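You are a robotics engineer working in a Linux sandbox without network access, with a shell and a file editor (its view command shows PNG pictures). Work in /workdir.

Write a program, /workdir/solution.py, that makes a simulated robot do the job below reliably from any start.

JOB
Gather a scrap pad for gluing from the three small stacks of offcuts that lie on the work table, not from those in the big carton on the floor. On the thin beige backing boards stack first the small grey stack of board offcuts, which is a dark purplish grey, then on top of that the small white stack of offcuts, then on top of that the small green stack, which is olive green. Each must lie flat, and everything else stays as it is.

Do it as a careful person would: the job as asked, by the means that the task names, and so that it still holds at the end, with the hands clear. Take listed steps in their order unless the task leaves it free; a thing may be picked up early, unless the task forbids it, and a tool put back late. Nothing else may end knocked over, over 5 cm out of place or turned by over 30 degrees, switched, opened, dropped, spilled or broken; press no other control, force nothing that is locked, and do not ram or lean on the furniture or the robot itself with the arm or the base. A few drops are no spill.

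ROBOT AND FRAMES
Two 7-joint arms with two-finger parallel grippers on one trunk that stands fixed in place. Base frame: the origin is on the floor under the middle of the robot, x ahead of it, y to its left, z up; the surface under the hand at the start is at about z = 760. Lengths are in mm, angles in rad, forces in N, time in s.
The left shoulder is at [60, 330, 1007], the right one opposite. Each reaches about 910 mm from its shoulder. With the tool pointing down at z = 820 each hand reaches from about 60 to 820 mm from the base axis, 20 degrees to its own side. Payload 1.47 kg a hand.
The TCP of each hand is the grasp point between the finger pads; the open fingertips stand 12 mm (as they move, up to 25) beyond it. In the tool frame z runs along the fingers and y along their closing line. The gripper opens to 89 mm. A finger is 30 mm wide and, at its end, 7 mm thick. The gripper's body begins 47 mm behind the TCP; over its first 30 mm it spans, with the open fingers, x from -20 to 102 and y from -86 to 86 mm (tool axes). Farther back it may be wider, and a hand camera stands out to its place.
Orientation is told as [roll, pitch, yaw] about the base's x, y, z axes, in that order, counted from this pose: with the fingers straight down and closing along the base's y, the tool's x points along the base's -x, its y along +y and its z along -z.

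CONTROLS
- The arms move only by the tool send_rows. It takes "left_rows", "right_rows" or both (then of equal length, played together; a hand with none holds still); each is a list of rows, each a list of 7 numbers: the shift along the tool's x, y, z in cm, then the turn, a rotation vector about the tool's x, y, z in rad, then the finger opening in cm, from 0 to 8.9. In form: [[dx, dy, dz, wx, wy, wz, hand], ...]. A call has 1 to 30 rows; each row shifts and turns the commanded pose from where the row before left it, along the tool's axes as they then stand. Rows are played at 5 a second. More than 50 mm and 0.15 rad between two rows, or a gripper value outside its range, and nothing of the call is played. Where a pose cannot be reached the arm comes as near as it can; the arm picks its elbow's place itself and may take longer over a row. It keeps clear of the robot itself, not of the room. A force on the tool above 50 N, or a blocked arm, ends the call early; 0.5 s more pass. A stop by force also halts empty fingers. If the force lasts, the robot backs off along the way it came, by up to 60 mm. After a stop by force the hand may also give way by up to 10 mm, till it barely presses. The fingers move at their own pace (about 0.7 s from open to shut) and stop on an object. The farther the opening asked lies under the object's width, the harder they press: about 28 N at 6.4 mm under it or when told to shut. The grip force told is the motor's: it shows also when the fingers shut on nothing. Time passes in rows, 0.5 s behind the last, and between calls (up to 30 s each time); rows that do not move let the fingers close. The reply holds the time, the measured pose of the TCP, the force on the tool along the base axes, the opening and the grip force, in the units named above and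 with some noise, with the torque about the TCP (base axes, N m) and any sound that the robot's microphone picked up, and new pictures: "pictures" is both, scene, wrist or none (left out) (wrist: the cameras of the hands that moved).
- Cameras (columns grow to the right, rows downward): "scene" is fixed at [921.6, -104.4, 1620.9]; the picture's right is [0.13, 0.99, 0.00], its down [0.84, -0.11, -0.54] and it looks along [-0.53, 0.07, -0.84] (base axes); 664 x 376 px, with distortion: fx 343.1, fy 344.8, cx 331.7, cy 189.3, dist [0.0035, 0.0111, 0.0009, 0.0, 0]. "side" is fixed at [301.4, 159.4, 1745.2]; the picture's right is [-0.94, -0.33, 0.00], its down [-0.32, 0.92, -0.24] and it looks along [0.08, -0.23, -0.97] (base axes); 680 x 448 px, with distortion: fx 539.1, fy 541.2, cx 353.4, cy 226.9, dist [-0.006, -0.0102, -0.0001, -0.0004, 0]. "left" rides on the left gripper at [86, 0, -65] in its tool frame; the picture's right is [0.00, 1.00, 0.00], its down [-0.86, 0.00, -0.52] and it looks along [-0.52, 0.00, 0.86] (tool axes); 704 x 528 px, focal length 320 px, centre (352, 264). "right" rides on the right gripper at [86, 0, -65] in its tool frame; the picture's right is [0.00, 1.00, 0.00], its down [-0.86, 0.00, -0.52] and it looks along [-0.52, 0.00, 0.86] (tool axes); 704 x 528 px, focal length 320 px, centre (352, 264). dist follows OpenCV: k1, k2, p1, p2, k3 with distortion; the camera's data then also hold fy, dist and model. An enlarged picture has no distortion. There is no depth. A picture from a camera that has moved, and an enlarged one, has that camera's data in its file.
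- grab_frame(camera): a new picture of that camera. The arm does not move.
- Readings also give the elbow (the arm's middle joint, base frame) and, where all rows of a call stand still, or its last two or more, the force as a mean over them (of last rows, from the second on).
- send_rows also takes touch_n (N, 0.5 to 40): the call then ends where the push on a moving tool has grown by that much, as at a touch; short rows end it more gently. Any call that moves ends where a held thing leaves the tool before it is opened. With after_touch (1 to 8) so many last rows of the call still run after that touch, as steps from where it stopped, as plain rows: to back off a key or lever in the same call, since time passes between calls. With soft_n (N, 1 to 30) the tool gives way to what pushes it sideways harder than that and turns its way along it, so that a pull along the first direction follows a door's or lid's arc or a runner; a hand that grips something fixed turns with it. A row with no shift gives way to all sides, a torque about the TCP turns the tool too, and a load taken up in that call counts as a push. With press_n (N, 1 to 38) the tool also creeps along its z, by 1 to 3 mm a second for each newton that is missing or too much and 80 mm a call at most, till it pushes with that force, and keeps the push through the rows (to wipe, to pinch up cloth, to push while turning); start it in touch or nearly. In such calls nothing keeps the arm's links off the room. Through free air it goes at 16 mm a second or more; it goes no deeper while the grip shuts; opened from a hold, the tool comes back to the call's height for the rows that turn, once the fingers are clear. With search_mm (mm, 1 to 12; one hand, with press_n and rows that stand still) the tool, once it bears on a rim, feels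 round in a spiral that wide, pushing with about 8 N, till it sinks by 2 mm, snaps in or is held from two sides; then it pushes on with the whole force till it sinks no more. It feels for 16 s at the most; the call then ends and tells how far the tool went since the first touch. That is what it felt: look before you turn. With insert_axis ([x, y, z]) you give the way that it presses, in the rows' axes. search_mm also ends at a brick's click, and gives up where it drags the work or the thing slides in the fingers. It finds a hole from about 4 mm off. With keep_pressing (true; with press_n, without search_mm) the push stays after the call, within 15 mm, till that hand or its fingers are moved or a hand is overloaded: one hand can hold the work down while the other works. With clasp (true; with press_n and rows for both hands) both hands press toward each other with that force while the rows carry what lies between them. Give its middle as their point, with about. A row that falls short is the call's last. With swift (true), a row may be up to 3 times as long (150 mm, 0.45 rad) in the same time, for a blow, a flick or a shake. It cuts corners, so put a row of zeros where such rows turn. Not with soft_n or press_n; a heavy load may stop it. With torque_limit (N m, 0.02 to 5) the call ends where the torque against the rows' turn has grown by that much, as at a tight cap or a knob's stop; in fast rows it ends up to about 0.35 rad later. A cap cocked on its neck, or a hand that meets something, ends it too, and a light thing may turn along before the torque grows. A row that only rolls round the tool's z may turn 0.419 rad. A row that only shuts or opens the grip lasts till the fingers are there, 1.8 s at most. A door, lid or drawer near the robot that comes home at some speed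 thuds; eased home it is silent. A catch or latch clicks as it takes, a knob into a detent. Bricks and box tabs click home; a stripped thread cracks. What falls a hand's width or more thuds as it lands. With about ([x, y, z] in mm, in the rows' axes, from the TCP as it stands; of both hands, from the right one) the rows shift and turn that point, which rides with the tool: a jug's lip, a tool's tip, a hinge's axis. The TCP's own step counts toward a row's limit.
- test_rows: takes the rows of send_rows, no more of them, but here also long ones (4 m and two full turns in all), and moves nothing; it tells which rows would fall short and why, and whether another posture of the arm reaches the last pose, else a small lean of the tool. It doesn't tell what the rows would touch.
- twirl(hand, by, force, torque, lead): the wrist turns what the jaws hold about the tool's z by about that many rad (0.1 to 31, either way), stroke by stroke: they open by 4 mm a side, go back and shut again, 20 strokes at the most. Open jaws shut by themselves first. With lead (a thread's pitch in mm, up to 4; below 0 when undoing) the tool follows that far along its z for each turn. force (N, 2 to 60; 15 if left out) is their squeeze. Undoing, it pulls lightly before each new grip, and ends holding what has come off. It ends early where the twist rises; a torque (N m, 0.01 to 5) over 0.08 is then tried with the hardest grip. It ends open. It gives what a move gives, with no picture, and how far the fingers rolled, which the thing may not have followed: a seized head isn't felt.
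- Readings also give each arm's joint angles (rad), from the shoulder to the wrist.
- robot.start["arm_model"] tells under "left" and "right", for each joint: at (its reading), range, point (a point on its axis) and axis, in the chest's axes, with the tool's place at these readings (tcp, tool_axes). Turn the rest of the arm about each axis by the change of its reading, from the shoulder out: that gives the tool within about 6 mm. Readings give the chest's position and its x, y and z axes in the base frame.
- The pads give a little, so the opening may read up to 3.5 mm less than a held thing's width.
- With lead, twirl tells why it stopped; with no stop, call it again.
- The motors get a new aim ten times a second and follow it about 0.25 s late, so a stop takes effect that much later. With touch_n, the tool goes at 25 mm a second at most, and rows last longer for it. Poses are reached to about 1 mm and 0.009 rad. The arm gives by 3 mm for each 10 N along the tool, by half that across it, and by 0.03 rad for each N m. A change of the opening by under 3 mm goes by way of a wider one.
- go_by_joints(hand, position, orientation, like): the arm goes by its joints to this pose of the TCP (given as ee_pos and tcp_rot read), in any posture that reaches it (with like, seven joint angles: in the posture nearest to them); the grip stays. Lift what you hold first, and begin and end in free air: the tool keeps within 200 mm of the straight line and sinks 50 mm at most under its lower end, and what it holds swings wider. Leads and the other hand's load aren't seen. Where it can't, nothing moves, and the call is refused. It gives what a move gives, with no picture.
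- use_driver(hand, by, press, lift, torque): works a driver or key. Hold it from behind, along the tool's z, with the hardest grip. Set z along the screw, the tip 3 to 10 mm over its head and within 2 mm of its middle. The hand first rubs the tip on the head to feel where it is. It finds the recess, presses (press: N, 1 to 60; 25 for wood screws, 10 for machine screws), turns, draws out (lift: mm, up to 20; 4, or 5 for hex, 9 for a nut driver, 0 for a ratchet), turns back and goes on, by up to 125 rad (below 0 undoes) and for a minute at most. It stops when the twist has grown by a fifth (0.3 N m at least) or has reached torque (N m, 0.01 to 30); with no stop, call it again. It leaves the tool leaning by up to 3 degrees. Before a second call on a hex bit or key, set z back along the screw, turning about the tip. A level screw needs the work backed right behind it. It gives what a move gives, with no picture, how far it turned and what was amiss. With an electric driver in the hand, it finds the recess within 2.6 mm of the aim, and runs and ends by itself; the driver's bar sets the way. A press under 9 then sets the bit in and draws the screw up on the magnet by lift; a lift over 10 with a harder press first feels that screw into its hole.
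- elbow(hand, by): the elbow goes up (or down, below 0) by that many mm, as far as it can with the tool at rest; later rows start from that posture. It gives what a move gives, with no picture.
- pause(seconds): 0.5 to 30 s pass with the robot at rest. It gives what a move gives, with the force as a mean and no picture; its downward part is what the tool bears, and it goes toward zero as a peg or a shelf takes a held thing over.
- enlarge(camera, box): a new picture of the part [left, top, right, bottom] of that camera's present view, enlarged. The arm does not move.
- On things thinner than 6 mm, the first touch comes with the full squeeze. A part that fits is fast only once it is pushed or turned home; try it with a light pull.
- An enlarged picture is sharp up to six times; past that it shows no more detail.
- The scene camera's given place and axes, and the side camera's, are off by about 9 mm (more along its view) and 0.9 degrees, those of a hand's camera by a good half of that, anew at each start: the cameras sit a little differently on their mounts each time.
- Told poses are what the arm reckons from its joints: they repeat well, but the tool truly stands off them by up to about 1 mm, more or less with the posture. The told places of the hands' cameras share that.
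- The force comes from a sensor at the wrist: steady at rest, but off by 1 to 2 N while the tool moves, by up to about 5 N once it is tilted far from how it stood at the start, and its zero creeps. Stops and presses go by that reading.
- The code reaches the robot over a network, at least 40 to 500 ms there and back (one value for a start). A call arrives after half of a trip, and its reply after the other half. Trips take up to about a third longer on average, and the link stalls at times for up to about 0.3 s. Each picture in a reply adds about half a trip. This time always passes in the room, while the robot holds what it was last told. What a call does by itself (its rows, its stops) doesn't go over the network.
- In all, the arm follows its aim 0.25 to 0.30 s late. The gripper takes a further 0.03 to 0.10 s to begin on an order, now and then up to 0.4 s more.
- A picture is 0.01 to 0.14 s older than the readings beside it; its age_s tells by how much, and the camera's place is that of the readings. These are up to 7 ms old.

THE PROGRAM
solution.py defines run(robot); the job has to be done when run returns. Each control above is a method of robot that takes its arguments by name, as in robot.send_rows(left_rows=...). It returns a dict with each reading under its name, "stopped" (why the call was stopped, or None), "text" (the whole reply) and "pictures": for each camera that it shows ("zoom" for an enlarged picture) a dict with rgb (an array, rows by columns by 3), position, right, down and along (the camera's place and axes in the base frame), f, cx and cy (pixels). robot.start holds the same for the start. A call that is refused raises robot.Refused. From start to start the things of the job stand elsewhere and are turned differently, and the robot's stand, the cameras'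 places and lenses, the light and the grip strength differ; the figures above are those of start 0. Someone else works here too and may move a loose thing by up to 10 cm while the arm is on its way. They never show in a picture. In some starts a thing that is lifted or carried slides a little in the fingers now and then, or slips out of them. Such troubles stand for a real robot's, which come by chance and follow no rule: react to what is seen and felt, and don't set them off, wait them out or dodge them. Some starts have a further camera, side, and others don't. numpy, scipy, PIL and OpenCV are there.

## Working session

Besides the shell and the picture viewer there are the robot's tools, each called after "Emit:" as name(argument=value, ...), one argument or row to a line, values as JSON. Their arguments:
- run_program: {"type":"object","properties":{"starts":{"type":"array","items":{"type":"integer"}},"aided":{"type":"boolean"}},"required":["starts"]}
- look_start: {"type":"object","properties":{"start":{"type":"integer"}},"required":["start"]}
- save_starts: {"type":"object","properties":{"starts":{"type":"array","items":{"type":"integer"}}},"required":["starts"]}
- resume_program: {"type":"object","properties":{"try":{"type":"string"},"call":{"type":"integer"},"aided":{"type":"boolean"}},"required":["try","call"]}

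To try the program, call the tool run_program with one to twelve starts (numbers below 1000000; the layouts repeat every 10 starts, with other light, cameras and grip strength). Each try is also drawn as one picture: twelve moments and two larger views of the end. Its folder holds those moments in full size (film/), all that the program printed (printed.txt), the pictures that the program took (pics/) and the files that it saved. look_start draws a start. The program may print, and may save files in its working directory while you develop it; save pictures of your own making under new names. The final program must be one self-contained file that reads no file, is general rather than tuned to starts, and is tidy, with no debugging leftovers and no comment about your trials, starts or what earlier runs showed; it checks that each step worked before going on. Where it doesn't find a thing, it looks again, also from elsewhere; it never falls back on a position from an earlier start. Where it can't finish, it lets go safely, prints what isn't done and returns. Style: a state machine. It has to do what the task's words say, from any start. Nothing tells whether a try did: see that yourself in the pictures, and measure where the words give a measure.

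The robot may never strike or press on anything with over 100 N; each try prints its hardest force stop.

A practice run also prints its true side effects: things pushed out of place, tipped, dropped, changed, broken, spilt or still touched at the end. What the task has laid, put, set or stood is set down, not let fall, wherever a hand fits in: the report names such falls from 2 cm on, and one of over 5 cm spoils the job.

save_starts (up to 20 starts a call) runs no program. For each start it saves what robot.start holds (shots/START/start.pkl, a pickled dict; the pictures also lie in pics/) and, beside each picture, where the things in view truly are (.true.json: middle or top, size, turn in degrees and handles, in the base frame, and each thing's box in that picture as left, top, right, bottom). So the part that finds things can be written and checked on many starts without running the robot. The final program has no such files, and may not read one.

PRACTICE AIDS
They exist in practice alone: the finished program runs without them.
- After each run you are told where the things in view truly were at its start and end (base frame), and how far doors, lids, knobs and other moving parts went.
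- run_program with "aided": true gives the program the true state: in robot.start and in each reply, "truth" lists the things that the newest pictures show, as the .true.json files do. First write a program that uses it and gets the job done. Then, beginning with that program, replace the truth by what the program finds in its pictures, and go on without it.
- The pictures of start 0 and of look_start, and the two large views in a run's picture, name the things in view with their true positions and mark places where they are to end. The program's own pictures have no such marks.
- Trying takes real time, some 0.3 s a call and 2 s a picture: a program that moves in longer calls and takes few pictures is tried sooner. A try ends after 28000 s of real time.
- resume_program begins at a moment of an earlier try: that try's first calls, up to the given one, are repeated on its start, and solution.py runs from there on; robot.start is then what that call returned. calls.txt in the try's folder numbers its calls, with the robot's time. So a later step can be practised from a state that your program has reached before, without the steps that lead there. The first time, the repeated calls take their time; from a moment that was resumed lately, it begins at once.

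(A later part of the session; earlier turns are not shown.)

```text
right [0.1 0.6 0.4] [1.827, 0.536, -0.866, 2.035, 0.166, 0.579, 0.955] [53.1, -147.0, 1241.9] None
right [-0.3  0.  -0.4] [1.922, 0.435, -0.981, 1.99, 0.091, 0.714, 0.974] [48.9, -174.0, 1260.0] None
right [0.6 0.1 0.1] [1.162, 1.051, -0.77, 0.894, 0.339, 1.239, 1.133] [202.0, -94.1, 1120.0] None
right [-0.4 -0.3  0.3] [1.197, 1.107, -0.778, 1.0, 0.393, 1.1, 1.121] [196.1, -84.0, 1105.1] None
right [-0.2  0.4  0. ] [1.173, 1.051, -0.789, 0.904, 0.356, 1.23, 1.127] [199.9, -93.1, 1120.0] None

start 22: the program ran to its end; ended at 42 s after 28 calls; force stops 0; side effects: none; picture: runs/003_start22/film.png
truly, at the start (base frame, mm): grey board offcut stack middle [446.0, -62.0, 771.0], turned -35.0 degrees; backing board stack middle [874.0, -69.0, 765.0], turned 107.0 degrees; white offcut stack middle [341.0, 108.0, 773.0], turned -5.0 degrees; green offcut stack middle [490.0, 146.0, 771.0], turned -87.0 degrees; black rag middle [360.0, -228.0, 772.0], its own corners [[291.0, -275.0, 763.0], [431.0, -271.0, 764.0], [424.0, -180.0, 761.0], [287.0, -189.0, 757.0]], 67% lying open; yellow invoice sheet 01256 middle [439.0, 337.0, 783.0], its own corners [[311.0, 458.0, 783.0], [290.0, 243.0, 783.0], [568.0, 216.0, 783.0], [588.0, 431.0, 783.0]], 100% lying open; yellow invoice sheet 01255 middle [438.0, 338.0, 783.0], its own corners [[309.0, 458.0, 783.0], [290.0, 243.0, 783.0], [568.0, 218.0, 783.0], [586.0, 433.0, 783.0]], 100% lying open; yellow invoice sheet 01254 middle [439.0, 339.0, 784.0], its own corners [[310.0, 459.0, 784.0], [290.0, 244.0, 784.0], [568.0, 218.0, 784.0], [588.0, 434.0, 784.0]], 100% lying open; yellow invoice sheet 01253 middle [439.0, 340.0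, 784.0], its own corners [[309.0, 459.0, 784.0], [291.0, 243.0, 784.0], [569.0, 221.0, 784.0], [587.0, 436.0, 784.0]], 100% lying open; yellow invoice sheet 01252 middle [440.0, 342.0, 784.0], its own corners [[308.0, 459.0, 784.0], [293.0, 244.0, 784.0], [572.0, 224.0, 784.0], [587.0, 440.0, 784.0]], 100% lying open; banded yellow invoice bundle 01257 middle [438.0, 337.0, 777.0], turned -96.0 degrees; yellow invoice sheet 01251 middle [409.0, 346.0, 784.0], its own corners [[300.0, 484.0, 784.0], [248.0, 275.0, 777.0], [518.0, 208.0, 785.0], [570.0, 417.0, 785.0]], 100% lying open; paper clip middle [473.0, -240.0, 761.0], turned -150.0 degrees; key middle [534.0, -225.0, 771.0], turned to 0.0 degrees (shut 0.0, open 40.0); banded yellow invoice bundle 01401 middle [439.0, 338.0, 766.0], turned -96.0 degrees; key middle [539.0, -225.0, 768.0], turned to 0.0 degrees (shut 0.0, open 60.0)
truly, at the end (base frame, mm): grey board offcut stack middle [446.0, -62.0, 771.0], turned -35.0 degrees; backing board stack middle [874.0, -69.0, 765.0], turned 107.0 degrees; white offcut stack middle [341.0, 108.0, 773.0], turned -5.0 degrees; green offcut stack middle [508.0, 73.0, 771.0], turned -88.0 degrees; yellow invoice sheet 01256 middle [439.0, 337.0, 783.0], its own corners [[311.0, 458.0, 783.0], [290.0, 243.0, 783.0], [568.0, 216.0, 783.0], [588.0, 431.0, 783.0]], 100% lying open; yellow invoice sheet 01255 middle [438.0, 338.0, 783.0], its own corners [[309.0, 458.0, 783.0], [290.0, 243.0, 783.0], [568.0, 218.0, 783.0], [586.0, 433.0, 783.0]], 100% lying open; yellow invoice sheet 01254 middle [439.0, 339.0, 784.0], its own corners [[310.0, 459.0, 784.0], [290.0, 244.0, 784.0], [568.0, 218.0, 784.0], [588.0, 434.0, 784.0]], 100% lying open; yellow invoice sheet 01253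 middle [439.0, 340.0, 784.0], its own corners [[309.0, 459.0, 784.0], [291.0, 243.0, 784.0], [569.0, 221.0, 784.0], [587.0, 436.0, 784.0]], 100% lying open; banded yellow invoice bundle 01257 middle [438.0, 337.0, 777.0], turned -96.0 degrees; yellow invoice sheet 01252 middle [440.0, 342.0, 784.0], its own corners [[308.0, 459.0, 784.0], [293.0, 244.0, 784.0], [572.0, 224.0, 784.0], [587.0, 440.0, 784.0]], 100% lying open; banded yellow invoice bundle 01401 middle [439.0, 338.0, 766.0], turned -96.0 degrees; yellow invoice sheet 01251 middle [409.0, 346.0, 784.0], its own corners [[300.0, 484.0, 784.0], [248.0, 275.0, 777.0], [518.0, 208.0, 785.0], [570.0, 417.0, 785.0]], 100% lying open; folding stick middle [628.0, -39.0, 764.0], turned -72.0 degrees; grey photocopy sheet middle [755.0, 149.0, 760.0], its own corners [[660.0, 294.0, 760.0], [639.0, 21.0, 760.0], [850.0, 4.0, 760.0], [871.0, 277.0, 764.0]], 100% lying open; pink invoice sheet 01251 middle [392.0, 446.0, 784.0], its own corners [[317.0, 606.0, 785.0], [222.0, 413.0, 765.0], [467.0, 286.0, 785.0], [565.0, 479.0, 783.0]], 100% lying open; pink invoice sheet 01252 middle [400.0, 616.0, 784.0], its own corners [[260.0, 723.0, 780.0], [262.0, 507.0, 779.0], [541.0, 509.0, 785.0], [539.0, 725.0, 785.0]], 100% lying open
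truly, parts that move: key turns from 0 (shut) to 40 (open) degrees: 0 at the start, 0 to 0 on the way, 0 at the end; key turns from 0 (shut) to 60 (open) degrees: 0 at the start, 0 to 0 on the way, 0 at the end; key turns from 0 (shut) to 80 (open) degrees: 0 at the start, 0 to 0 on the way, 0 at the end; key turns from 0 (shut) to 100 (open) degrees: 0 at the start, 0 to 0 on the way, 0 at the end; blue case lid turns from 0 (shut) to 110 (open) degrees: -0 at the start, -0 to -0 on the way, -0 at the end
left [ 0.3 -0.4 -0.2] [0.63, -0.873, -0.597, 2.255, -0.449, 1.655, -1.92] [-80.9, 469.0, 1229.1] None
right [ 0.4 -0.1 -0.2] [1.532, 0.164, -1.011, 1.637, 0.284, 1.677, -2.641] [107.0, -255.9, 1292.0] None
right [-0.4  0.3 -0.2] [0.702, 0.73, -0.941, 0.916, 0.618, 1.95, -2.962] [253.9, -221.9, 1205.1] None
right [-0.1 -0.1 -0.2] [1.227, 0.651, -1.223, 1.29, 0.812, 1.578, -1.463] [170.9, -165.9, 1229.1] None
right [-0.3 -0.5 -0.2] [0.995, 0.955, -1.381, 1.164, 1.096, 1.192, -0.337] [236.1, -152.9, 1167.8] None
right [-0.1 -0.3  0.3] [1.497, 0.855, -1.546, 1.339, 0.873, 1.567, -0.049] [129.1, -112.0, 1198.0] None
right [-0.5 -0.3  0.1] [1.752, 1.086, -1.997, 1.787, 0.808, 1.709, 0.967] [61.9, -75.9, 1162.9] None
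right [ 0.6  0.6 -0.1] [2.115, 1.321, -1.744, 2.164, 1.08, 1.279, 0.567] [-42.2, -61.8, 1087.8] None
right [-0.4  0.   0. ] [2.115, 1.379, -1.607, 2.21, 1.208, 1.183, 0.565] [-44.1, -57.1, 1065.0] None
right [0.3 0.1 0.1] [2.117, 1.328, -1.745, 2.168, 1.091, 1.278, 0.565] [-43.2, -62.1, 1085.9] None
right [ 0.3 -0.2 -0.2] [2.402, 0.883, -1.501, 2.065, 0.738, 0.929, 0.672] [-73.0, -137.0, 1190.0] None
right [ 0.   0.7 -0.3] [2.332, 0.916, -1.349, 2.107, 0.826, 0.799, 0.654] [-68.0, -121.1, 1176.0] None
right [ 0.4  0.  -0.1] [2.403, 0.876, -1.499, 2.07, 0.735, 0.92, 0.667] [-72.9, -138.0, 1192.1] None
right [-0.6 -0.2 -0.4] [1.799, 0.922, -1.216, 1.63, 0.754, 0.929, 0.424] [53.1, -80.9, 1170.0] None
right [-0.4  0.2  0.6] [1.772, 0.993, -1.131, 1.674, 0.838, 0.817, 0.387] [54.9, -68.0, 1148.0] None
right [ 0.4  0.4 -0.7] [1.805, 0.925, -1.225, 1.634, 0.766, 0.934, 0.408] [51.2, -80.1, 1168.8] None

start 23: the program ran to its end; ended at 43 s after 28 calls; force stops 0; side effects: none; picture: runs/003_start23/film.png
truly, at the start (base frame, mm): grey board offcut stack middle [354.0, -123.0, 771.0], turned -176.0 degrees; backing board stack middle [747.0, -146.0, 765.0], turned 81.0 degrees; white offcut stack middle [361.0, 36.0, 773.0], turned 79.0 degrees; green offcut stack middle [549.0, 87.0, 771.0], turned -60.0 degrees; yellow invoice sheet 01256 middle [439.0, 287.0, 783.0], its own corners [[311.0, 408.0, 783.0], [290.0, 193.0, 783.0], [568.0, 166.0, 783.0], [588.0, 381.0, 783.0]], 100% lying open; yellow invoice sheet 01255 middle [438.0, 288.0, 783.0], its own corners [[309.0, 408.0, 783.0], [290.0, 193.0, 783.0], [568.0, 168.0, 783.0], [586.0, 383.0, 783.0]], 100% lying open; yellow invoice sheet 01254 middle [439.0, 289.0, 784.0],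 its own corners [[310.0, 409.0, 784.0], [290.0, 194.0, 784.0], [568.0, 168.0, 784.0], [588.0, 384.0, 784.0]], 100% lying open; yellow invoice sheet 01253 middle [439.0, 290.0, 784.0], its own corners [[309.0, 409.0, 784.0], [291.0, 193.0, 784.0], [569.0, 171.0, 784.0], [587.0, 386.0, 784.0]], 100% lying open; yellow invoice sheet 01252 middle [440.0, 292.0, 784.0], its own corners [[308.0, 409.0, 784.0], [293.0, 194.0, 784.0], [572.0, 174.0, 784.0], [587.0, 390.0, 784.0]], 100% lying open; banded yellow invoice bundle 01257 middle [438.0, 287.0, 777.0], turned -96.0 degrees; yellow invoice sheet 01251 middle [409.0, 296.0, 784.0], its own corners [[300.0, 434.0, 784.0], [248.0, 225.0, 777.0], [518.0, 158.0, 785.0], [570.0, 367.0, 785.0]], 100% lying open; banded yellow invoice bundle 01401 middle [439.0, 288.0, 766.0], turned -96.0 degrees; black rag middle [360.0, -278.0, 772.0], its own corners [[291.0, -325.0, 763.0], [431.0, -321.0, 764.0], [424.0, -230.0, 761.0], [287.0, -239.0, 757.0]], 67% lying open; paper clip middle [473.0, -290.0, 761.0], turned -150.0 degrees; key middle [534.0, -275.0, 771.0], turned to 0.0 degrees (shut 0.0, open 40.0); key middle [539.0, -275.0, 768.0], turned to 0.0 degrees (shut 0.0, open 60.0)
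truly, at the end (base frame, mm): grey board offcut stack middle [354.0, -123.0, 771.0], turned -176.0 degrees; backing board stack middle [747.0, -146.0, 765.0], turned 81.0 degrees; white offcut stack middle [361.0, 36.0, 773.0], turned 79.0 degrees; green offcut stack middle [549.0, 87.0, 771.0], turned -60.0 degrees; folding stick middle [628.0, -89.0, 764.0], turned -72.0 degrees; grey photocopy sheet middle [755.0, 99.0, 760.0], its own corners [[660.0, 244.0, 760.0], [639.0, -29.0, 760.0], [850.0, -46.0, 760.0], [871.0, 227.0, 764.0]], 100% lying open; yellow invoice sheet 01256 middle [439.0, 287.0, 783.0], its own corners [[311.0, 408.0, 783.0], [290.0, 193.0, 783.0], [568.0, 166.0, 783.0], [588.0, 381.0, 783.0]], 100% lying open; yellow invoice sheet 01255 middle [438.0, 288.0, 783.0], its own corners [[309.0, 408.0, 783.0], [290.0, 193.0, 783.0], [568.0, 168.0, 783.0], [586.0, 383.0, 783.0]], 100% lying open; yellow invoice sheet 01254 middle [439.0, 289.0, 784.0], its own corners [[310.0, 409.0, 784.0], [290.0, 194.0, 784.0], [568.0, 168.0, 784.0], [588.0, 384.0, 784.0]], 100% lying open; yellow invoice sheet 01253 middle [439.0, 290.0, 784.0], its own corners [[309.0, 409.0, 784.0], [291.0, 193.0, 784.0], [569.0, 171.0, 784.0], [587.0, 386.0, 784.0]], 100% lying open; yellow invoice sheet 01252 middle [440.0, 292.0, 784.0], its own corners [[308.0, 409.0, 784.0], [293.0, 194.0, 784.0], [572.0, 174.0, 784.0], [587.0, 390.0, 784.0]], 100% lying open; banded yellow invoice bundle 01257 middle [438.0, 287.0, 777.0], turned -96.0 degrees; banded yellow invoice bundle 01401 middle [439.0, 288.0, 766.0], turned -96.0 degrees; yellow invoice sheet 01251 middle [409.0, 296.0, 784.0], its own corners [[300.0, 434.0, 784.0], [248.0, 225.0, 777.0], [518.0, 158.0, 785.0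], [570.0, 367.0, 785.0]], 100% lying open; pink invoice sheet 01251 middle [392.0, 396.0, 784.0], its own corners [[317.0, 556.0, 785.0], [222.0, 363.0, 765.0], [467.0, 236.0, 785.0], [565.0, 429.0, 783.0]], 100% lying open; pink invoice sheet 01252 middle [400.0, 566.0, 784.0], its own corners [[260.0, 673.0, 780.0], [262.0, 457.0, 779.0], [541.0, 459.0, 785.0], [539.0, 675.0, 785.0]], 100% lying open
truly, parts that move: key turns from 0 (shut) to 40 (open) degrees: 0 at the start, 0 to 0 on the way, 0 at the end; key turns from 0 (shut) to 60 (open) degrees: 0 at the start, 0 to 0 on the way, 0 at the end; key turns from 0 (shut) to 80 (open) degrees: 0 at the start, 0 to 0 on the way, 0 at the end; key turns from 0 (shut) to 100 (open) degrees: 0 at the start, 0 to 0 on the way, 0 at the end; blue case lid turns from 0 (shut) to 110 (open) degrees: -0 at the start, -0 to -0 on the way, -0 at the end
left [ 0.5 -0.2 -0.2] [0.236, -0.723, -0.391, 2.276, -0.255, 1.552, -2.147] [-87.8, 385.8, 1259.0] None
right [-0.5 -0.3  0.3] [1.571, 0.185, -1.063, 1.63, 0.3, 1.686, -2.649] [106.0, -250.8, 1290.0] None
right [0.6 0.6 0.1] [0.696, 0.723, -0.925, 0.923, 0.607, 1.946, -2.962] [254.1, -222.9, 1205.9] None
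right [-0.4 -0.4 -0.3] [1.248, 0.674, -1.269, 1.295, 0.848, 1.588, -1.478] [169.2, -161.1, 1226.0] None
right [-0.6 -0.6 -0.4] [1.0, 0.96, -1.391, 1.166, 1.103, 1.192, -0.34] [235.9, -151.0, 1166.7] None
right [ 0.3  0.8 -1.2] [1.499, 0.869, -1.569, 1.337, 0.892, 1.583, -0.066] [129.0, -109.9, 1196.1] None
right [ 0.6 -0.3 -0.5] [1.74, 1.1, -2.004, 1.78, 0.82, 1.73, 0.958] [65.1, -75.1, 1159.9] None
right [ 0.1 -0.1 -0.2] [2.592, 1.3, -1.941, 2.686, 1.196, 1.143, -0.215] [-151.1, -143.1, 1104.0] None
right [-0.6 -0.1  0.2] [2.573, 1.271, -1.719, 2.73, 1.401, 1.018, -0.257] [-146.0, -137.1, 1101.0] None
right [ 0.5  0.4 -0.3] [2.602, 1.3, -1.941, 2.695, 1.199, 1.134, -0.213] [-153.2, -145.0, 1103.0] None
right [ 0.6 -0.6 -0.4] [2.374, 0.846, -1.735, 2.318, 1.283, 1.121, -1.412] [-58.0, -144.0, 1208.0] None
right [-0.1 -0.1  0.7] [2.279, 0.867, -1.548, 2.354, 1.442, 1.026, -1.508] [-46.0, -125.0, 1194.9] None
right [-0.3  0.2 -0.6] [2.374, 0.85, -1.738, 2.321, 1.288, 1.121, -1.41] [-58.1, -143.9, 1206.9] None
right [ 0.2 -0.3  1. ] [1.731, 1.124, -1.461, 1.696, 1.299, 1.11, -0.483] [68.9, -58.2, 1129.0] None
right [-0.5  0.  -0.4] [1.719, 1.192, -1.37, 1.728, 1.388, 1.016, -0.515] [70.0, -49.1, 1106.0] None
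right [ 0.3 -0.3 -0.1] [1.737, 1.122, -1.463, 1.705, 1.304, 1.101, -0.489] [66.9, -58.9, 1129.0] None

start 24: the program ran to its end; ended at 39 s after 28 calls; force stops 0; side effects: none; picture: runs/003_start24/film.png
truly, at the start (base frame, mm): grey board offcut stack middle [450.0, -180.0, 771.0], turned -90.0 degrees; backing board stack middle [778.0, -136.0, 765.0], turned -94.0 degrees; white offcut stack middle [401.0, 11.0, 773.0], turned 64.0 degrees; green offcut stack middle [574.0, 82.0, 771.0], turned -161.0 degrees; black rag middle [360.0, -278.0, 772.0], its own corners [[291.0, -325.0, 763.0], [432.0, -320.0, 765.0], [422.0, -230.0, 760.0], [287.0, -239.0, 757.0]], 67% lying open; paper clip middle [473.0, -290.0, 761.0], turned -150.0 degrees; key middle [534.0, -275.0, 771.0], turned to 0.0 degrees (shut 0.0, open 40.0); key middle [539.0, -275.0, 768.0], turned to 0.0 degrees (shut 0.0, open 60.0); key middle [545.0, -277.0, 765.0], turned to 0.0 degrees (shut 0.0, open 80.0); white paper slip middle [466.0, -346.0, 760.0], its own corners [[438.0, -315.0, 760.0], [425.0, -349.0, 760.0], [494.0, -377.0, 760.0], [508.0, -343.0, 760.0]], 100% lying open; key middle [549.0, -281.0, 762.0], turned to 0.0 degrees (shut 0.0, open 100.0); key bunch middle [518.0, -345.0, 768.0], turned -108.0 degrees; red bottle cap middle [470.0, -388.0, 767.0], turned -90.0 degrees; red rag middle [328.0, -383.0, 770.0], its own corners [[314.0, -312.0, 762.0], [320.0, -454.0, 762.0], [349.0, -449.0, 765.0], [347.0, -317.0, 766.0]], 68% lying open; white tape roll middle [621.0, -359.0, 821.0], turned -90.0 degrees; flowered rag middle [402.0, -397.0, 759.0], its own corners [[363.0, -313.0, 767.0], [358.0, -446.0, 707.0], [435.0, -444.0, 698.0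], [437.0, -313.0, 763.0]], 55% lying open
truly, at the end (base frame, mm): grey board offcut stack middle [450.0, -180.0, 771.0], turned -90.0 degrees; backing board stack middle [778.0, -136.0, 765.0], turned -94.0 degrees; white offcut stack middle [401.0, 11.0, 773.0], turned 64.0 degrees; green offcut stack middle [574.0, 82.0, 771.0], turned -161.0 degrees; folding stick middle [628.0, -89.0, 764.0], turned -72.0 degrees; grey photocopy sheet middle [755.0, 99.0, 760.0], its own corners [[660.0, 244.0, 760.0], [639.0, -29.0, 760.0], [850.0, -46.0, 760.0], [871.0, 227.0, 764.0]], 100% lying open; yellow invoice sheet 01256 middle [439.0, 287.0, 783.0], its own corners [[311.0, 408.0, 783.0], [290.0, 193.0, 783.0], [568.0, 166.0, 783.0], [588.0, 381.0, 783.0]], 100% lying open; yellow invoice sheet 01255 middle [438.0, 288.0, 783.0], its own corners [[309.0, 408.0, 783.0], [290.0, 193.0, 783.0], [568.0, 168.0, 783.0], [586.0, 383.0, 783.0]], 100% lying open; yellow invoice sheet 01254 middle [439.0, 289.0, 784.0], its own corners [[310.0, 409.0, 784.0], [290.0, 194.0, 784.0], [568.0, 168.0, 784.0], [588.0, 384.0, 784.0]], 100% lying open; yellow invoice sheet 01253 middle [439.0, 290.0, 784.0], its own corners [[309.0, 409.0, 784.0], [291.0, 193.0, 784.0], [569.0, 171.0, 784.0], [587.0, 386.0, 784.0]], 100% lying open; yellow invoice sheet 01252 middle [440.0, 292.0, 784.0], its own corners [[308.0, 409.0, 784.0], [293.0, 194.0, 784.0], [572.0, 174.0, 784.0], [587.0, 390.0, 784.0]], 100% lying open; banded yellow invoice bundle 01257 middle [438.0, 287.0, 777.0], turned -96.0 degrees; banded yellow invoice bundle 01401 middle [439.0, 288.0, 766.0], turned -96.0 degrees; yellow invoice sheet 01251 middle [409.0, 296.0, 784.0], its own corners [[300.0, 434.0, 784.0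], [248.0, 225.0, 777.0], [518.0, 158.0, 785.0], [570.0, 367.0, 785.0]], 100% lying open; pink invoice sheet 01251 middle [392.0, 396.0, 784.0], its own corners [[317.0, 556.0, 785.0], [222.0, 363.0, 765.0], [467.0, 236.0, 785.0], [565.0, 429.0, 783.0]], 100% lying open; pink invoice sheet 01252 middle [400.0, 566.0, 784.0], its own corners [[260.0, 673.0, 780.0], [262.0, 457.0, 779.0], [541.0, 459.0, 785.0], [539.0, 675.0, 785.0]], 100% lying open
truly, parts that move: key turns from 0 (shut) to 40 (open) degrees: 0 at the start, 0 to 0 on the way, 0 at the end; key turns from 0 (shut) to 60 (open) degrees: 0 at the start, 0 to 0 on the way, 0 at the end; key turns from 0 (shut) to 80 (open) degrees: 0 at the start, 0 to 0 on the way, 0 at the end; key turns from 0 (shut) to 100 (open) degrees: 0 at the start, 0 to 0 on the way, 0 at the end; blue case lid turns from 0 (shut) to 110 (open) degrees: -0 at the start, -0 to -0 on the way, -0 at the end
left [ 0.3 -0.2  0.3] [0.251, -0.726, -0.403, 2.276, -0.26, 1.553, -2.145] [-88.0, 389.2, 1258.0] None
right [ 0.1 -0.7  0. ] [1.576, 0.175, -1.063, 1.637, 0.297, 1.679, -2.648] [105.0, -254.1, 1291.1] None
right [-0.5  0.8 -0.9] [0.684, 0.74, -0.934, 0.892, 0.623, 1.967, -2.96] [258.0, -223.0, 1202.0] None
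right [ 0.6 -0.8  0.7] [1.257, 0.67, -1.272, 1.306, 0.845, 1.581, -1.485] [167.8, -160.9, 1227.0] None
right [ 0.1  0.4 -0.1] [0.997, 0.958, -1.386, 1.162, 1.091, 1.196, -0.332] [237.1, -151.9, 1168.0] None
right [-0.1  1.1  0.1] [1.504, 0.873, -1.571, 1.344, 0.892, 1.574, -0.066] [127.1, -109.9, 1194.9] None
right [-0.1 -0.5  0.2] [1.74, 1.1, -2.002, 1.782, 0.824, 1.728, 0.955] [64.9, -74.1, 1159.0] None
right [-0.1  0.  -0.5] [2.126, 0.33, -1.962, 2.386, 0.801, 1.002, -1.908] [60.9, -239.8, 1290.9] None
right [-0.1  0.5  0.4] [1.895, -0.049, -1.646, 2.482, 0.503, 0.628, -1.733] [115.1, -331.1, 1299.1] None
right [-0.5  0.2  0.3] [2.126, 0.333, -1.96, 2.389, 0.806, 0.995, -1.904] [60.8, -238.9, 1290.1] None
right [ 0.6 -0.3 -0.5] [2.342, 0.644, -1.688, 2.334, 1.131, 0.864, -1.155] [-22.0, -171.0, 1245.0] None
right [ 1.   0.4 -0.6] [2.169, 0.616, -1.435, 2.36, 1.279, 0.735, -1.274] [4.0, -155.9, 1241.9] None
right [-0.6 -0.6  0.1] [2.334, 0.623, -1.677, 2.328, 1.112, 0.852, -1.147] [-18.1, -173.9, 1248.2] None
right [0.1 0.6 0.4] [1.162, 0.873, -0.958, 1.319, 1.056, 1.361, -1.791] [196.0, -123.1, 1172.0] None
right [-0.4 -0.4 -0.3] [1.159, 0.948, -0.922, 1.372, 1.131, 1.276, -1.857] [200.9, -112.1, 1152.0] None
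right [ 0.4  0.5 -0.1] [1.155, 0.862, -0.942, 1.325, 1.051, 1.354, -1.791] [196.9, -125.0, 1173.9] None

start 25: the program ran to its end; ended at 38 s after 28 calls; force stops 0; side effects: none; picture: runs/003_start25/film.png
truly, at the start (base frame, mm): grey board offcut stack middle [478.0, -170.0, 771.0], turned 86.0 degrees; backing board stack middle [715.0, -176.0, 765.0], turned -99.0 degrees; white offcut stack middle [344.0, 44.0, 773.0], turned 133.0 degrees; green offcut stack middle [487.0, 54.0, 771.0], turned -171.0 degrees; black rag middle [360.0, -278.0, 772.0], its own corners [[291.0, -325.0, 763.0], [431.0, -321.0, 764.0], [424.0, -230.0, 761.0], [287.0, -239.0, 757.0]], 67% lying open; paper clip middle [473.0, -290.0, 761.0], turned -150.0 degrees; key middle [534.0, -275.0, 771.0], turned to 0.0 degrees (shut 0.0, open 40.0); white paper slip middle [466.0, -346.0, 760.0], its own corners [[438.0, -315.0, 760.0], [425.0, -349.0, 760.0], [494.0, -377.0, 760.0], [508.0, -343.0, 760.0]], 100% lying open; red rag middle [328.0, -383.0, 770.0], its own corners [[314.0, -312.0, 762.0], [320.0, -454.0, 762.0], [349.0, -449.0, 765.0], [347.0, -317.0, 766.0]], 68% lying open; key middle [539.0, -275.0, 768.0], turned to 0.0 degrees (shut 0.0, open 60.0); red bottle cap middle [470.0, -388.0, 767.0], turned -90.0 degrees; key middle [545.0, -277.0, 765.0], turned to 0.0 degrees (shut 0.0, open 80.0); key bunch middle [518.0, -345.0, 768.0], turned -108.0 degrees; flowered rag middle [402.0, -397.0, 759.0], its own corners [[363.0, -313.0, 767.0], [358.0, -446.0, 707.0], [435.0, -444.0, 698.0], [436.0, -313.0, 763.0]], 55% lying open; key middle [549.0, -281.0, 762.0], turned to 0.0 degrees (shut 0.0, open 100.0); white tape roll middle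 [621.0, -359.0, 821.0], turned -90.0 degrees
truly, at the end (base frame, mm): grey board offcut stack middle [478.0, -170.0, 771.0], turned 86.0 degrees; backing board stack middle [715.0, -176.0, 765.0], turned -99.0 degrees; white offcut stack middle [344.0, 44.0, 773.0], turned 133.0 degrees; green offcut stack middle [487.0, 54.0, 771.0], turned -171.0 degrees; folding stick middle [628.0, -89.0, 764.0], turned -72.0 degrees; yellow invoice sheet 01256 middle [439.0, 287.0, 783.0], its own corners [[311.0, 408.0, 783.0], [290.0, 193.0, 783.0], [568.0, 166.0, 783.0], [588.0, 381.0, 783.0]], 100% lying open; yellow invoice sheet 01255 middle [438.0, 288.0, 783.0], its own corners [[309.0, 408.0, 783.0], [290.0, 193.0, 783.0], [568.0, 168.0, 783.0], [586.0, 383.0, 783.0]], 100% lying open; yellow invoice sheet 01254 middle [439.0, 289.0, 784.0], its own corners [[310.0, 409.0, 784.0], [290.0, 194.0, 784.0], [568.0, 168.0, 784.0], [588.0, 384.0, 784.0]], 100% lying open; yellow invoice sheet 01253 middle [439.0, 290.0, 784.0], its own corners [[309.0, 409.0, 784.0], [291.0, 193.0, 784.0], [569.0, 171.0, 784.0], [587.0, 386.0, 784.0]], 100% lying open; banded yellow invoice bundle 01257 middle [438.0, 287.0, 777.0], turned -96.0 degrees; yellow invoice sheet 01252 middle [440.0, 292.0, 784.0], its own corners [[308.0, 409.0, 784.0], [293.0, 194.0, 784.0], [572.0, 174.0, 784.0], [587.0, 390.0, 784.0]], 100% lying open; banded yellow invoice bundle 01401 middle [439.0, 288.0, 766.0], turned -96.0 degrees; yellow invoice sheet 01251 middle [409.0, 296.0, 784.0], its own corners [[300.0, 434.0, 784.0], [248.0, 225.0, 777.0], [518.0, 158.0, 785.0], [570.0, 367.0, 785.0]], 100% lying open; pink invoice sheet 01251 middle [392.0, 396.0, 784.0], its own corners [[317.0, 556.0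, 785.0], [222.0, 363.0, 765.0], [467.0, 236.0, 785.0], [565.0, 429.0, 783.0]], 100% lying open; grey photocopy sheet middle [755.0, 99.0, 760.0], its own corners [[660.0, 244.0, 760.0], [639.0, -29.0, 760.0], [850.0, -46.0, 760.0], [871.0, 227.0, 764.0]], 100% lying open; pink invoice sheet 01252 middle [400.0, 566.0, 784.0], its own corners [[260.0, 673.0, 780.0], [262.0, 457.0, 779.0], [541.0, 459.0, 785.0], [539.0, 675.0, 785.0]], 100% lying open
truly, parts that move: key turns from 0 (shut) to 40 (open) degrees: 0 at the start, 0 to 0 on the way, 0 at the end; key turns from 0 (shut) to 60 (open) degrees: 0 at the start, 0 to 0 on the way, 0 at the end; key turns from 0 (shut) to 80 (open) degrees: 0 at the start, 0 to 0 on the way, 0 at the end; key turns from 0 (shut) to 100 (open) degrees: 0 at the start, 0 to 0 on the way, 0 at the end; key turns from 0 (shut) to 40 (open) degrees: 0 at the start, 0 to 0 on the way, 0 at the end; blue case lid turns from 0 (shut) to 110 (open) degrees: -0 at the start, -0 to -0 on the way, -0 at the end
left [ 0.2 -0.4 -0.2] [0.318, -0.742, -0.44, 2.271, -0.291, 1.569, -2.108] [-87.9, 402.0, 1254.8] None
right [-0.1 -0.4  0.2] [1.545, 0.176, -1.031, 1.632, 0.295, 1.684, -2.648] [106.9, -252.9, 1291.0] None
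right [ 0.3  0.8 -1.3] [0.698, 0.724, -0.932, 0.92, 0.611, 1.948, -2.957] [254.0, -223.0, 1205.9] None
right [-0.2 -0.5  0.2] [1.239, 0.67, -1.257, 1.292, 0.843, 1.59, -1.482] [170.1, -162.2, 1227.2] None
right [ 0.7  0.2 -0.7] [1.004, 0.955, -1.388, 1.173, 1.093, 1.189, -0.335] [234.9, -150.9, 1168.9] None
right [-0.6  0.2  0. ] [1.501, 0.869, -1.566, 1.342, 0.888, 1.571, -0.059] [127.9, -110.1, 1195.8] None
right [-0.2  0.  -0.7] [1.735, 1.098, -2.0, 1.773, 0.819, 1.733, 0.955] [65.9, -75.1, 1160.0] None
right [0.  0.2 0.2] [1.916, 0.284, -1.737, 2.311, 0.794, 0.953, -1.813] [84.2, -243.0, 1291.2] None
right [-0.5 -0.2  0. ] [1.492, 0.279, -1.264, 2.351, 0.895, 0.806, -1.923] [117.9, -238.1, 1283.9] None
right [ 0.2  0.  -0.3] [1.976, 0.223, -1.78, 2.318, 0.728, 0.911, -1.77] [85.8, -260.1, 1294.9] None
right [ 0.  -0.6  1.2] [2.014, 0.286, -1.302, 2.15, 0.733, 1.059, -2.021] [65.0, -221.9, 1284.0] None
right [0.1 0.9 0.1] [1.859, 0.421, -1.136, 2.189, 0.911, 1.0, -2.162] [66.0, -182.2, 1265.1] None
right [-0.4 -0.6  0.2] [2.012, 0.278, -1.299, 2.15, 0.724, 1.056, -2.016] [66.0, -224.2, 1285.0] None
right [ 1.   0.1 -0.1] [1.583, 0.616, -1.148, 1.845, 1.016, 1.122, -1.705] [105.9, -142.2, 1234.1] None
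right [-0.5 -0.2  0.2] [1.513, 0.703, -1.045, 1.876, 1.138, 1.049, -1.792] [116.9, -123.1, 1213.1] None
right [ 0.3  0.1 -0.9] [1.59, 0.614, -1.152, 1.85, 1.019, 1.114, -1.7] [104.1, -143.0, 1233.9] None

start 26: the program ran to its end; ended at 38 s after 28 calls; force stops 0; side effects: none; picture: runs/003_start26/film.png
truly, at the start (base frame, mm): grey board offcut stack middle [337.0, -163.0, 771.0], turned -10.0 degrees; backing board stack middle [665.0, -176.0, 765.0], turned -99.0 degrees; white offcut stack middle [325.0, 106.0, 773.0], turned 8.0 degrees; green offcut stack middle [518.0, 73.0, 771.0], turned 112.0 degrees; grey photocopy sheet middle [705.0, 99.0, 760.0], its own corners [[610.0, 244.0, 760.0], [589.0, -29.0, 760.0], [800.0, -46.0, 760.0], [821.0, 227.0, 764.0]], 100% lying open; yellow invoice sheet 01256 middle [389.0, 287.0, 783.0], its own corners [[261.0, 408.0, 783.0], [240.0, 193.0, 783.0], [518.0, 166.0, 783.0], [538.0, 381.0, 783.0]], 100% lying open; yellow invoice sheet 01252 middle [390.0, 292.0, 784.0], its own corners [[258.0, 409.0, 784.0], [243.0, 194.0, 784.0], [522.0, 174.0, 784.0], [537.0, 390.0, 784.0]], 100% lying open; yellow invoice sheet 01254 middle [389.0, 289.0, 784.0], its own corners [[260.0, 409.0, 784.0], [240.0, 194.0, 784.0], [518.0, 168.0, 784.0], [538.0, 384.0, 784.0]], 100% lying open; yellow invoice sheet 01253 middle [389.0, 290.0, 784.0], its own corners [[259.0, 409.0, 784.0], [241.0, 193.0, 784.0], [519.0, 171.0, 784.0], [537.0, 386.0, 784.0]], 100% lying open; yellow invoice sheet 01255 middle [388.0, 288.0, 783.0], its own corners [[259.0, 408.0, 783.0], [240.0, 193.0, 783.0], [518.0, 168.0, 783.0], [536.0, 383.0, 783.0]], 100% lying open; banded yellow invoice bundle 01257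 middle [388.0, 287.0, 777.0], turned -96.0 degrees; banded yellow invoice bundle 01401 middle [389.0, 288.0, 766.0], turned -96.0 degrees; key middle [484.0, -275.0, 771.0], turned to 0.0 degrees (shut 0.0, open 40.0); black rag middle [310.0, -278.0, 772.0], its own corners [[241.0, -325.0, 763.0], [381.0, -321.0, 764.0], [374.0, -230.0, 761.0], [237.0, -239.0, 757.0]], 67% lying open; paper clip middle [423.0, -290.0, 761.0], turned -150.0 degrees; yellow invoice sheet 01251 middle [359.0, 296.0, 784.0], its own corners [[250.0, 434.0, 784.0], [198.0, 225.0, 777.0], [468.0, 158.0, 785.0], [520.0, 367.0, 785.0]], 100% lying open
truly, at the end (base frame, mm): grey board offcut stack middle [337.0, -163.0, 771.0], turned -10.0 degrees; backing board stack middle [665.0, -176.0, 765.0], turned -99.0 degrees; white offcut stack middle [325.0, 106.0, 773.0], turned 8.0 degrees; green offcut stack middle [518.0, 73.0, 771.0], turned 112.0 degrees; folding stick middle [578.0, -89.0, 764.0], turned -72.0 degrees; grey photocopy sheet middle [705.0, 99.0, 760.0], its own corners [[610.0, 244.0, 760.0], [589.0, -29.0, 760.0], [800.0, -46.0, 760.0], [821.0, 227.0, 764.0]], 100% lying open; yellow invoice sheet 01256 middle [389.0, 287.0, 783.0], its own corners [[261.0, 408.0, 783.0], [240.0, 193.0, 783.0], [518.0, 166.0, 783.0], [538.0, 381.0, 783.0]], 100% lying open; yellow invoice sheet 01255 middle [388.0, 288.0, 783.0], its own corners [[259.0, 408.0, 783.0], [240.0, 193.0, 783.0], [518.0, 168.0, 783.0], [536.0, 383.0, 783.0]], 100% lying open; yellow invoice sheet 01254 middle [389.0, 289.0, 784.0], its own corners [[260.0, 409.0, 784.0], [240.0, 194.0, 784.0], [518.0, 168.0, 784.0], [538.0, 384.0, 784.0]], 100% lying open; yellow invoice sheet 01253 middle [389.0,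 290.0, 784.0], its own corners [[259.0, 409.0, 784.0], [241.0, 193.0, 784.0], [519.0, 171.0, 784.0], [537.0, 386.0, 784.0]], 100% lying open; banded yellow invoice bundle 01257 middle [388.0, 287.0, 777.0], turned -96.0 degrees; yellow invoice sheet 01252 middle [390.0, 292.0, 784.0], its own corners [[258.0, 409.0, 784.0], [243.0, 194.0, 784.0], [522.0, 174.0, 784.0], [537.0, 390.0, 784.0]], 100% lying open; banded yellow invoice bundle 01401 middle [389.0, 288.0, 766.0], turned -96.0 degrees; yellow invoice sheet 01251 middle [359.0, 296.0, 784.0], its own corners [[250.0, 434.0, 784.0], [198.0, 225.0, 777.0], [468.0, 158.0, 785.0], [520.0, 367.0, 785.0]], 100% lying open; pink invoice sheet 01251 middle [342.0, 396.0, 784.0], its own corners [[267.0, 556.0, 785.0], [172.0, 363.0, 765.0], [417.0, 236.0, 785.0], [515.0, 429.0, 783.0]], 100% lying open; pink invoice sheet 01252 middle [350.0, 566.0, 784.0], its own corners [[210.0, 673.0, 780.0], [212.0, 457.0, 779.0], [491.0, 459.0, 785.0], [489.0, 675.0, 785.0]], 100% lying open
truly, parts that move: key turns from 0 (shut) to 40 (open) degrees: 0 at the start, 0 to 0 on the way, 0 at the end; key turns from 0 (shut) to 40 (open) degrees: 0 at the start, 0 to 0 on the way, 0 at the end; key turns from 0 (shut) to 60 (open) degrees: 0 at the start, 0 to 0 on the way, 0 at the end; key turns from 0 (shut) to 80 (open) degrees: 0 at the start, 0 to 0 on the way, 0 at the end; blue case lid turns from 0 (shut) to 110 (open) degrees: -0 at the start, -0 to -0 on the way, -0 at the end; key turns from 0 (shut) to 100 (open) degrees: 0 at the start, 0 to 0 on the way, 0 at the end
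left [ 0.5 -0.1 -0.3] [-0.878, -0.703, 0.347, 2.276, 0.222, 1.541, -2.709] [-23.1, 201.9, 1262.0] None
right [ 0.  -0.5 -0.3] [1.552, 0.169, -1.031, 1.635, 0.286, 1.677, -2.642] [105.8, -255.1, 1291.1] None
right [0.8 1.4 1. ] [0.7, 0.735, -0.951, 0.916, 0.627, 1.958, -2.965] [254.9, -221.0, 1203.9] None
right [-0.7 -0.3  0.1] [1.243, 0.656, -1.246, 1.302, 0.829, 1.571, -1.478] [168.9, -164.1, 1228.9] None
right [-0.3 -0.3 -0.1] [0.988, 0.951, -1.37, 1.152, 1.075, 1.196, -0.325] [237.9, -153.8, 1168.9] None
right [0.9 0.4 0.4] [1.51, 0.853, -1.552, 1.351, 0.869, 1.559, -0.052] [125.9, -112.0, 1199.0] None
right [-0.6  0.4 -0.4] [1.738, 1.1, -2.002, 1.78, 0.82, 1.728, 0.948] [64.9, -75.1, 1160.0] None
right [ 0.  -1.7  0.4] [2.632, 1.401, -1.979, 2.759, 1.121, 1.215, 0.023] [-166.1, -149.0, 1076.7] None
right [ 0.3  0.4 -0.4] [2.651, 1.372, -1.749, 2.826, 1.342, 1.084, -0.005] [-167.0, -149.9, 1074.1] None
right [-0.6  0.6  0. ] [2.637, 1.384, -1.99, 2.77, 1.121, 1.201, 0.009] [-165.2, -151.1, 1081.9] None
right [ 0.1 -0.9  0.5] [2.494, 0.838, -1.531, 2.157, 0.782, 0.841, 0.428] [-83.0, -156.2, 1202.1] None
right [0.1 0.2 0.5] [2.405, 0.86, -1.356, 2.196, 0.88, 0.705, 0.408] [-76.1, -137.9, 1189.0] None
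right [-0.2  0.9  0.2] [2.501, 0.833, -1.536, 2.166, 0.787, 0.834, 0.433] [-83.0, -158.0, 1203.1] None
right [-0.1 -1.2 -0.4] [1.765, 0.721, -1.185, 1.873, 0.822, 0.747, -0.15] [68.0, -115.9, 1214.1] None
right [ 0.6 -0.1  0.4] [1.702, 0.805, -1.073, 1.897, 0.944, 0.648, -0.218] [76.0, -96.8, 1192.2] None
right [-0.1  0.3 -0.2] [1.772, 0.726, -1.192, 1.874, 0.815, 0.747, -0.136] [66.0, -115.8, 1213.0] None

start 27: the program ran to its end; ended at 40 s after 28 calls; force stops 0; side effects: none; picture: runs/003_start27/film.png
truly, at the start (base frame, mm): grey board offcut stack middle [429.0, -246.0, 771.0], turned 139.0 degrees; backing board stack middle [733.0, -208.0, 765.0], turned 82.0 degrees; white offcut stack middle [318.0, 36.0, 773.0], turned 103.0 degrees; green offcut stack middle [499.0, -34.0, 771.0], turned -123.0 degrees; key middle [484.0, -325.0, 771.0], turned to 0.0 degrees (shut 0.0, open 40.0); key middle [489.0, -325.0, 768.0], turned to 0.0 degrees (shut 0.0, open 60.0); paper clip middle [423.0, -340.0, 761.0], turned -150.0 degrees; white tape roll middle [571.0, -409.0, 821.0], turned -90.0 degrees; key middle [495.0, -327.0, 765.0], turned to 0.0 degrees (shut 0.0, open 80.0); key bunch middle [468.0, -395.0, 768.0], turned -108.0 degrees; key middle [499.0, -331.0, 762.0], turned to 0.0 degrees (shut 0.0, open 100.0); white paper slip middle [416.0, -396.0, 760.0], its own corners [[388.0, -365.0, 760.0], [375.0, -399.0, 760.0], [444.0, -427.0, 760.0], [458.0, -393.0, 760.0]], 100% lying open; red bottle cap middle [420.0, -438.0, 767.0], turned -90.0 degrees; black rag middle [310.0, -328.0, 772.0], its own corners [[241.0, -375.0, 763.0], [381.0, -371.0, 764.0], [374.0, -280.0, 761.0], [237.0, -289.0, 757.0]], 67%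 lying open; black type box lid middle [596.0, -412.0, 800.0], turned -89.0 degrees; flowered rag middle [352.0, -447.0, 759.0], its own corners [[313.0, -363.0, 767.0], [308.0, -496.0, 707.0], [385.0, -494.0, 698.0], [386.0, -363.0, 763.0]], 55% lying open
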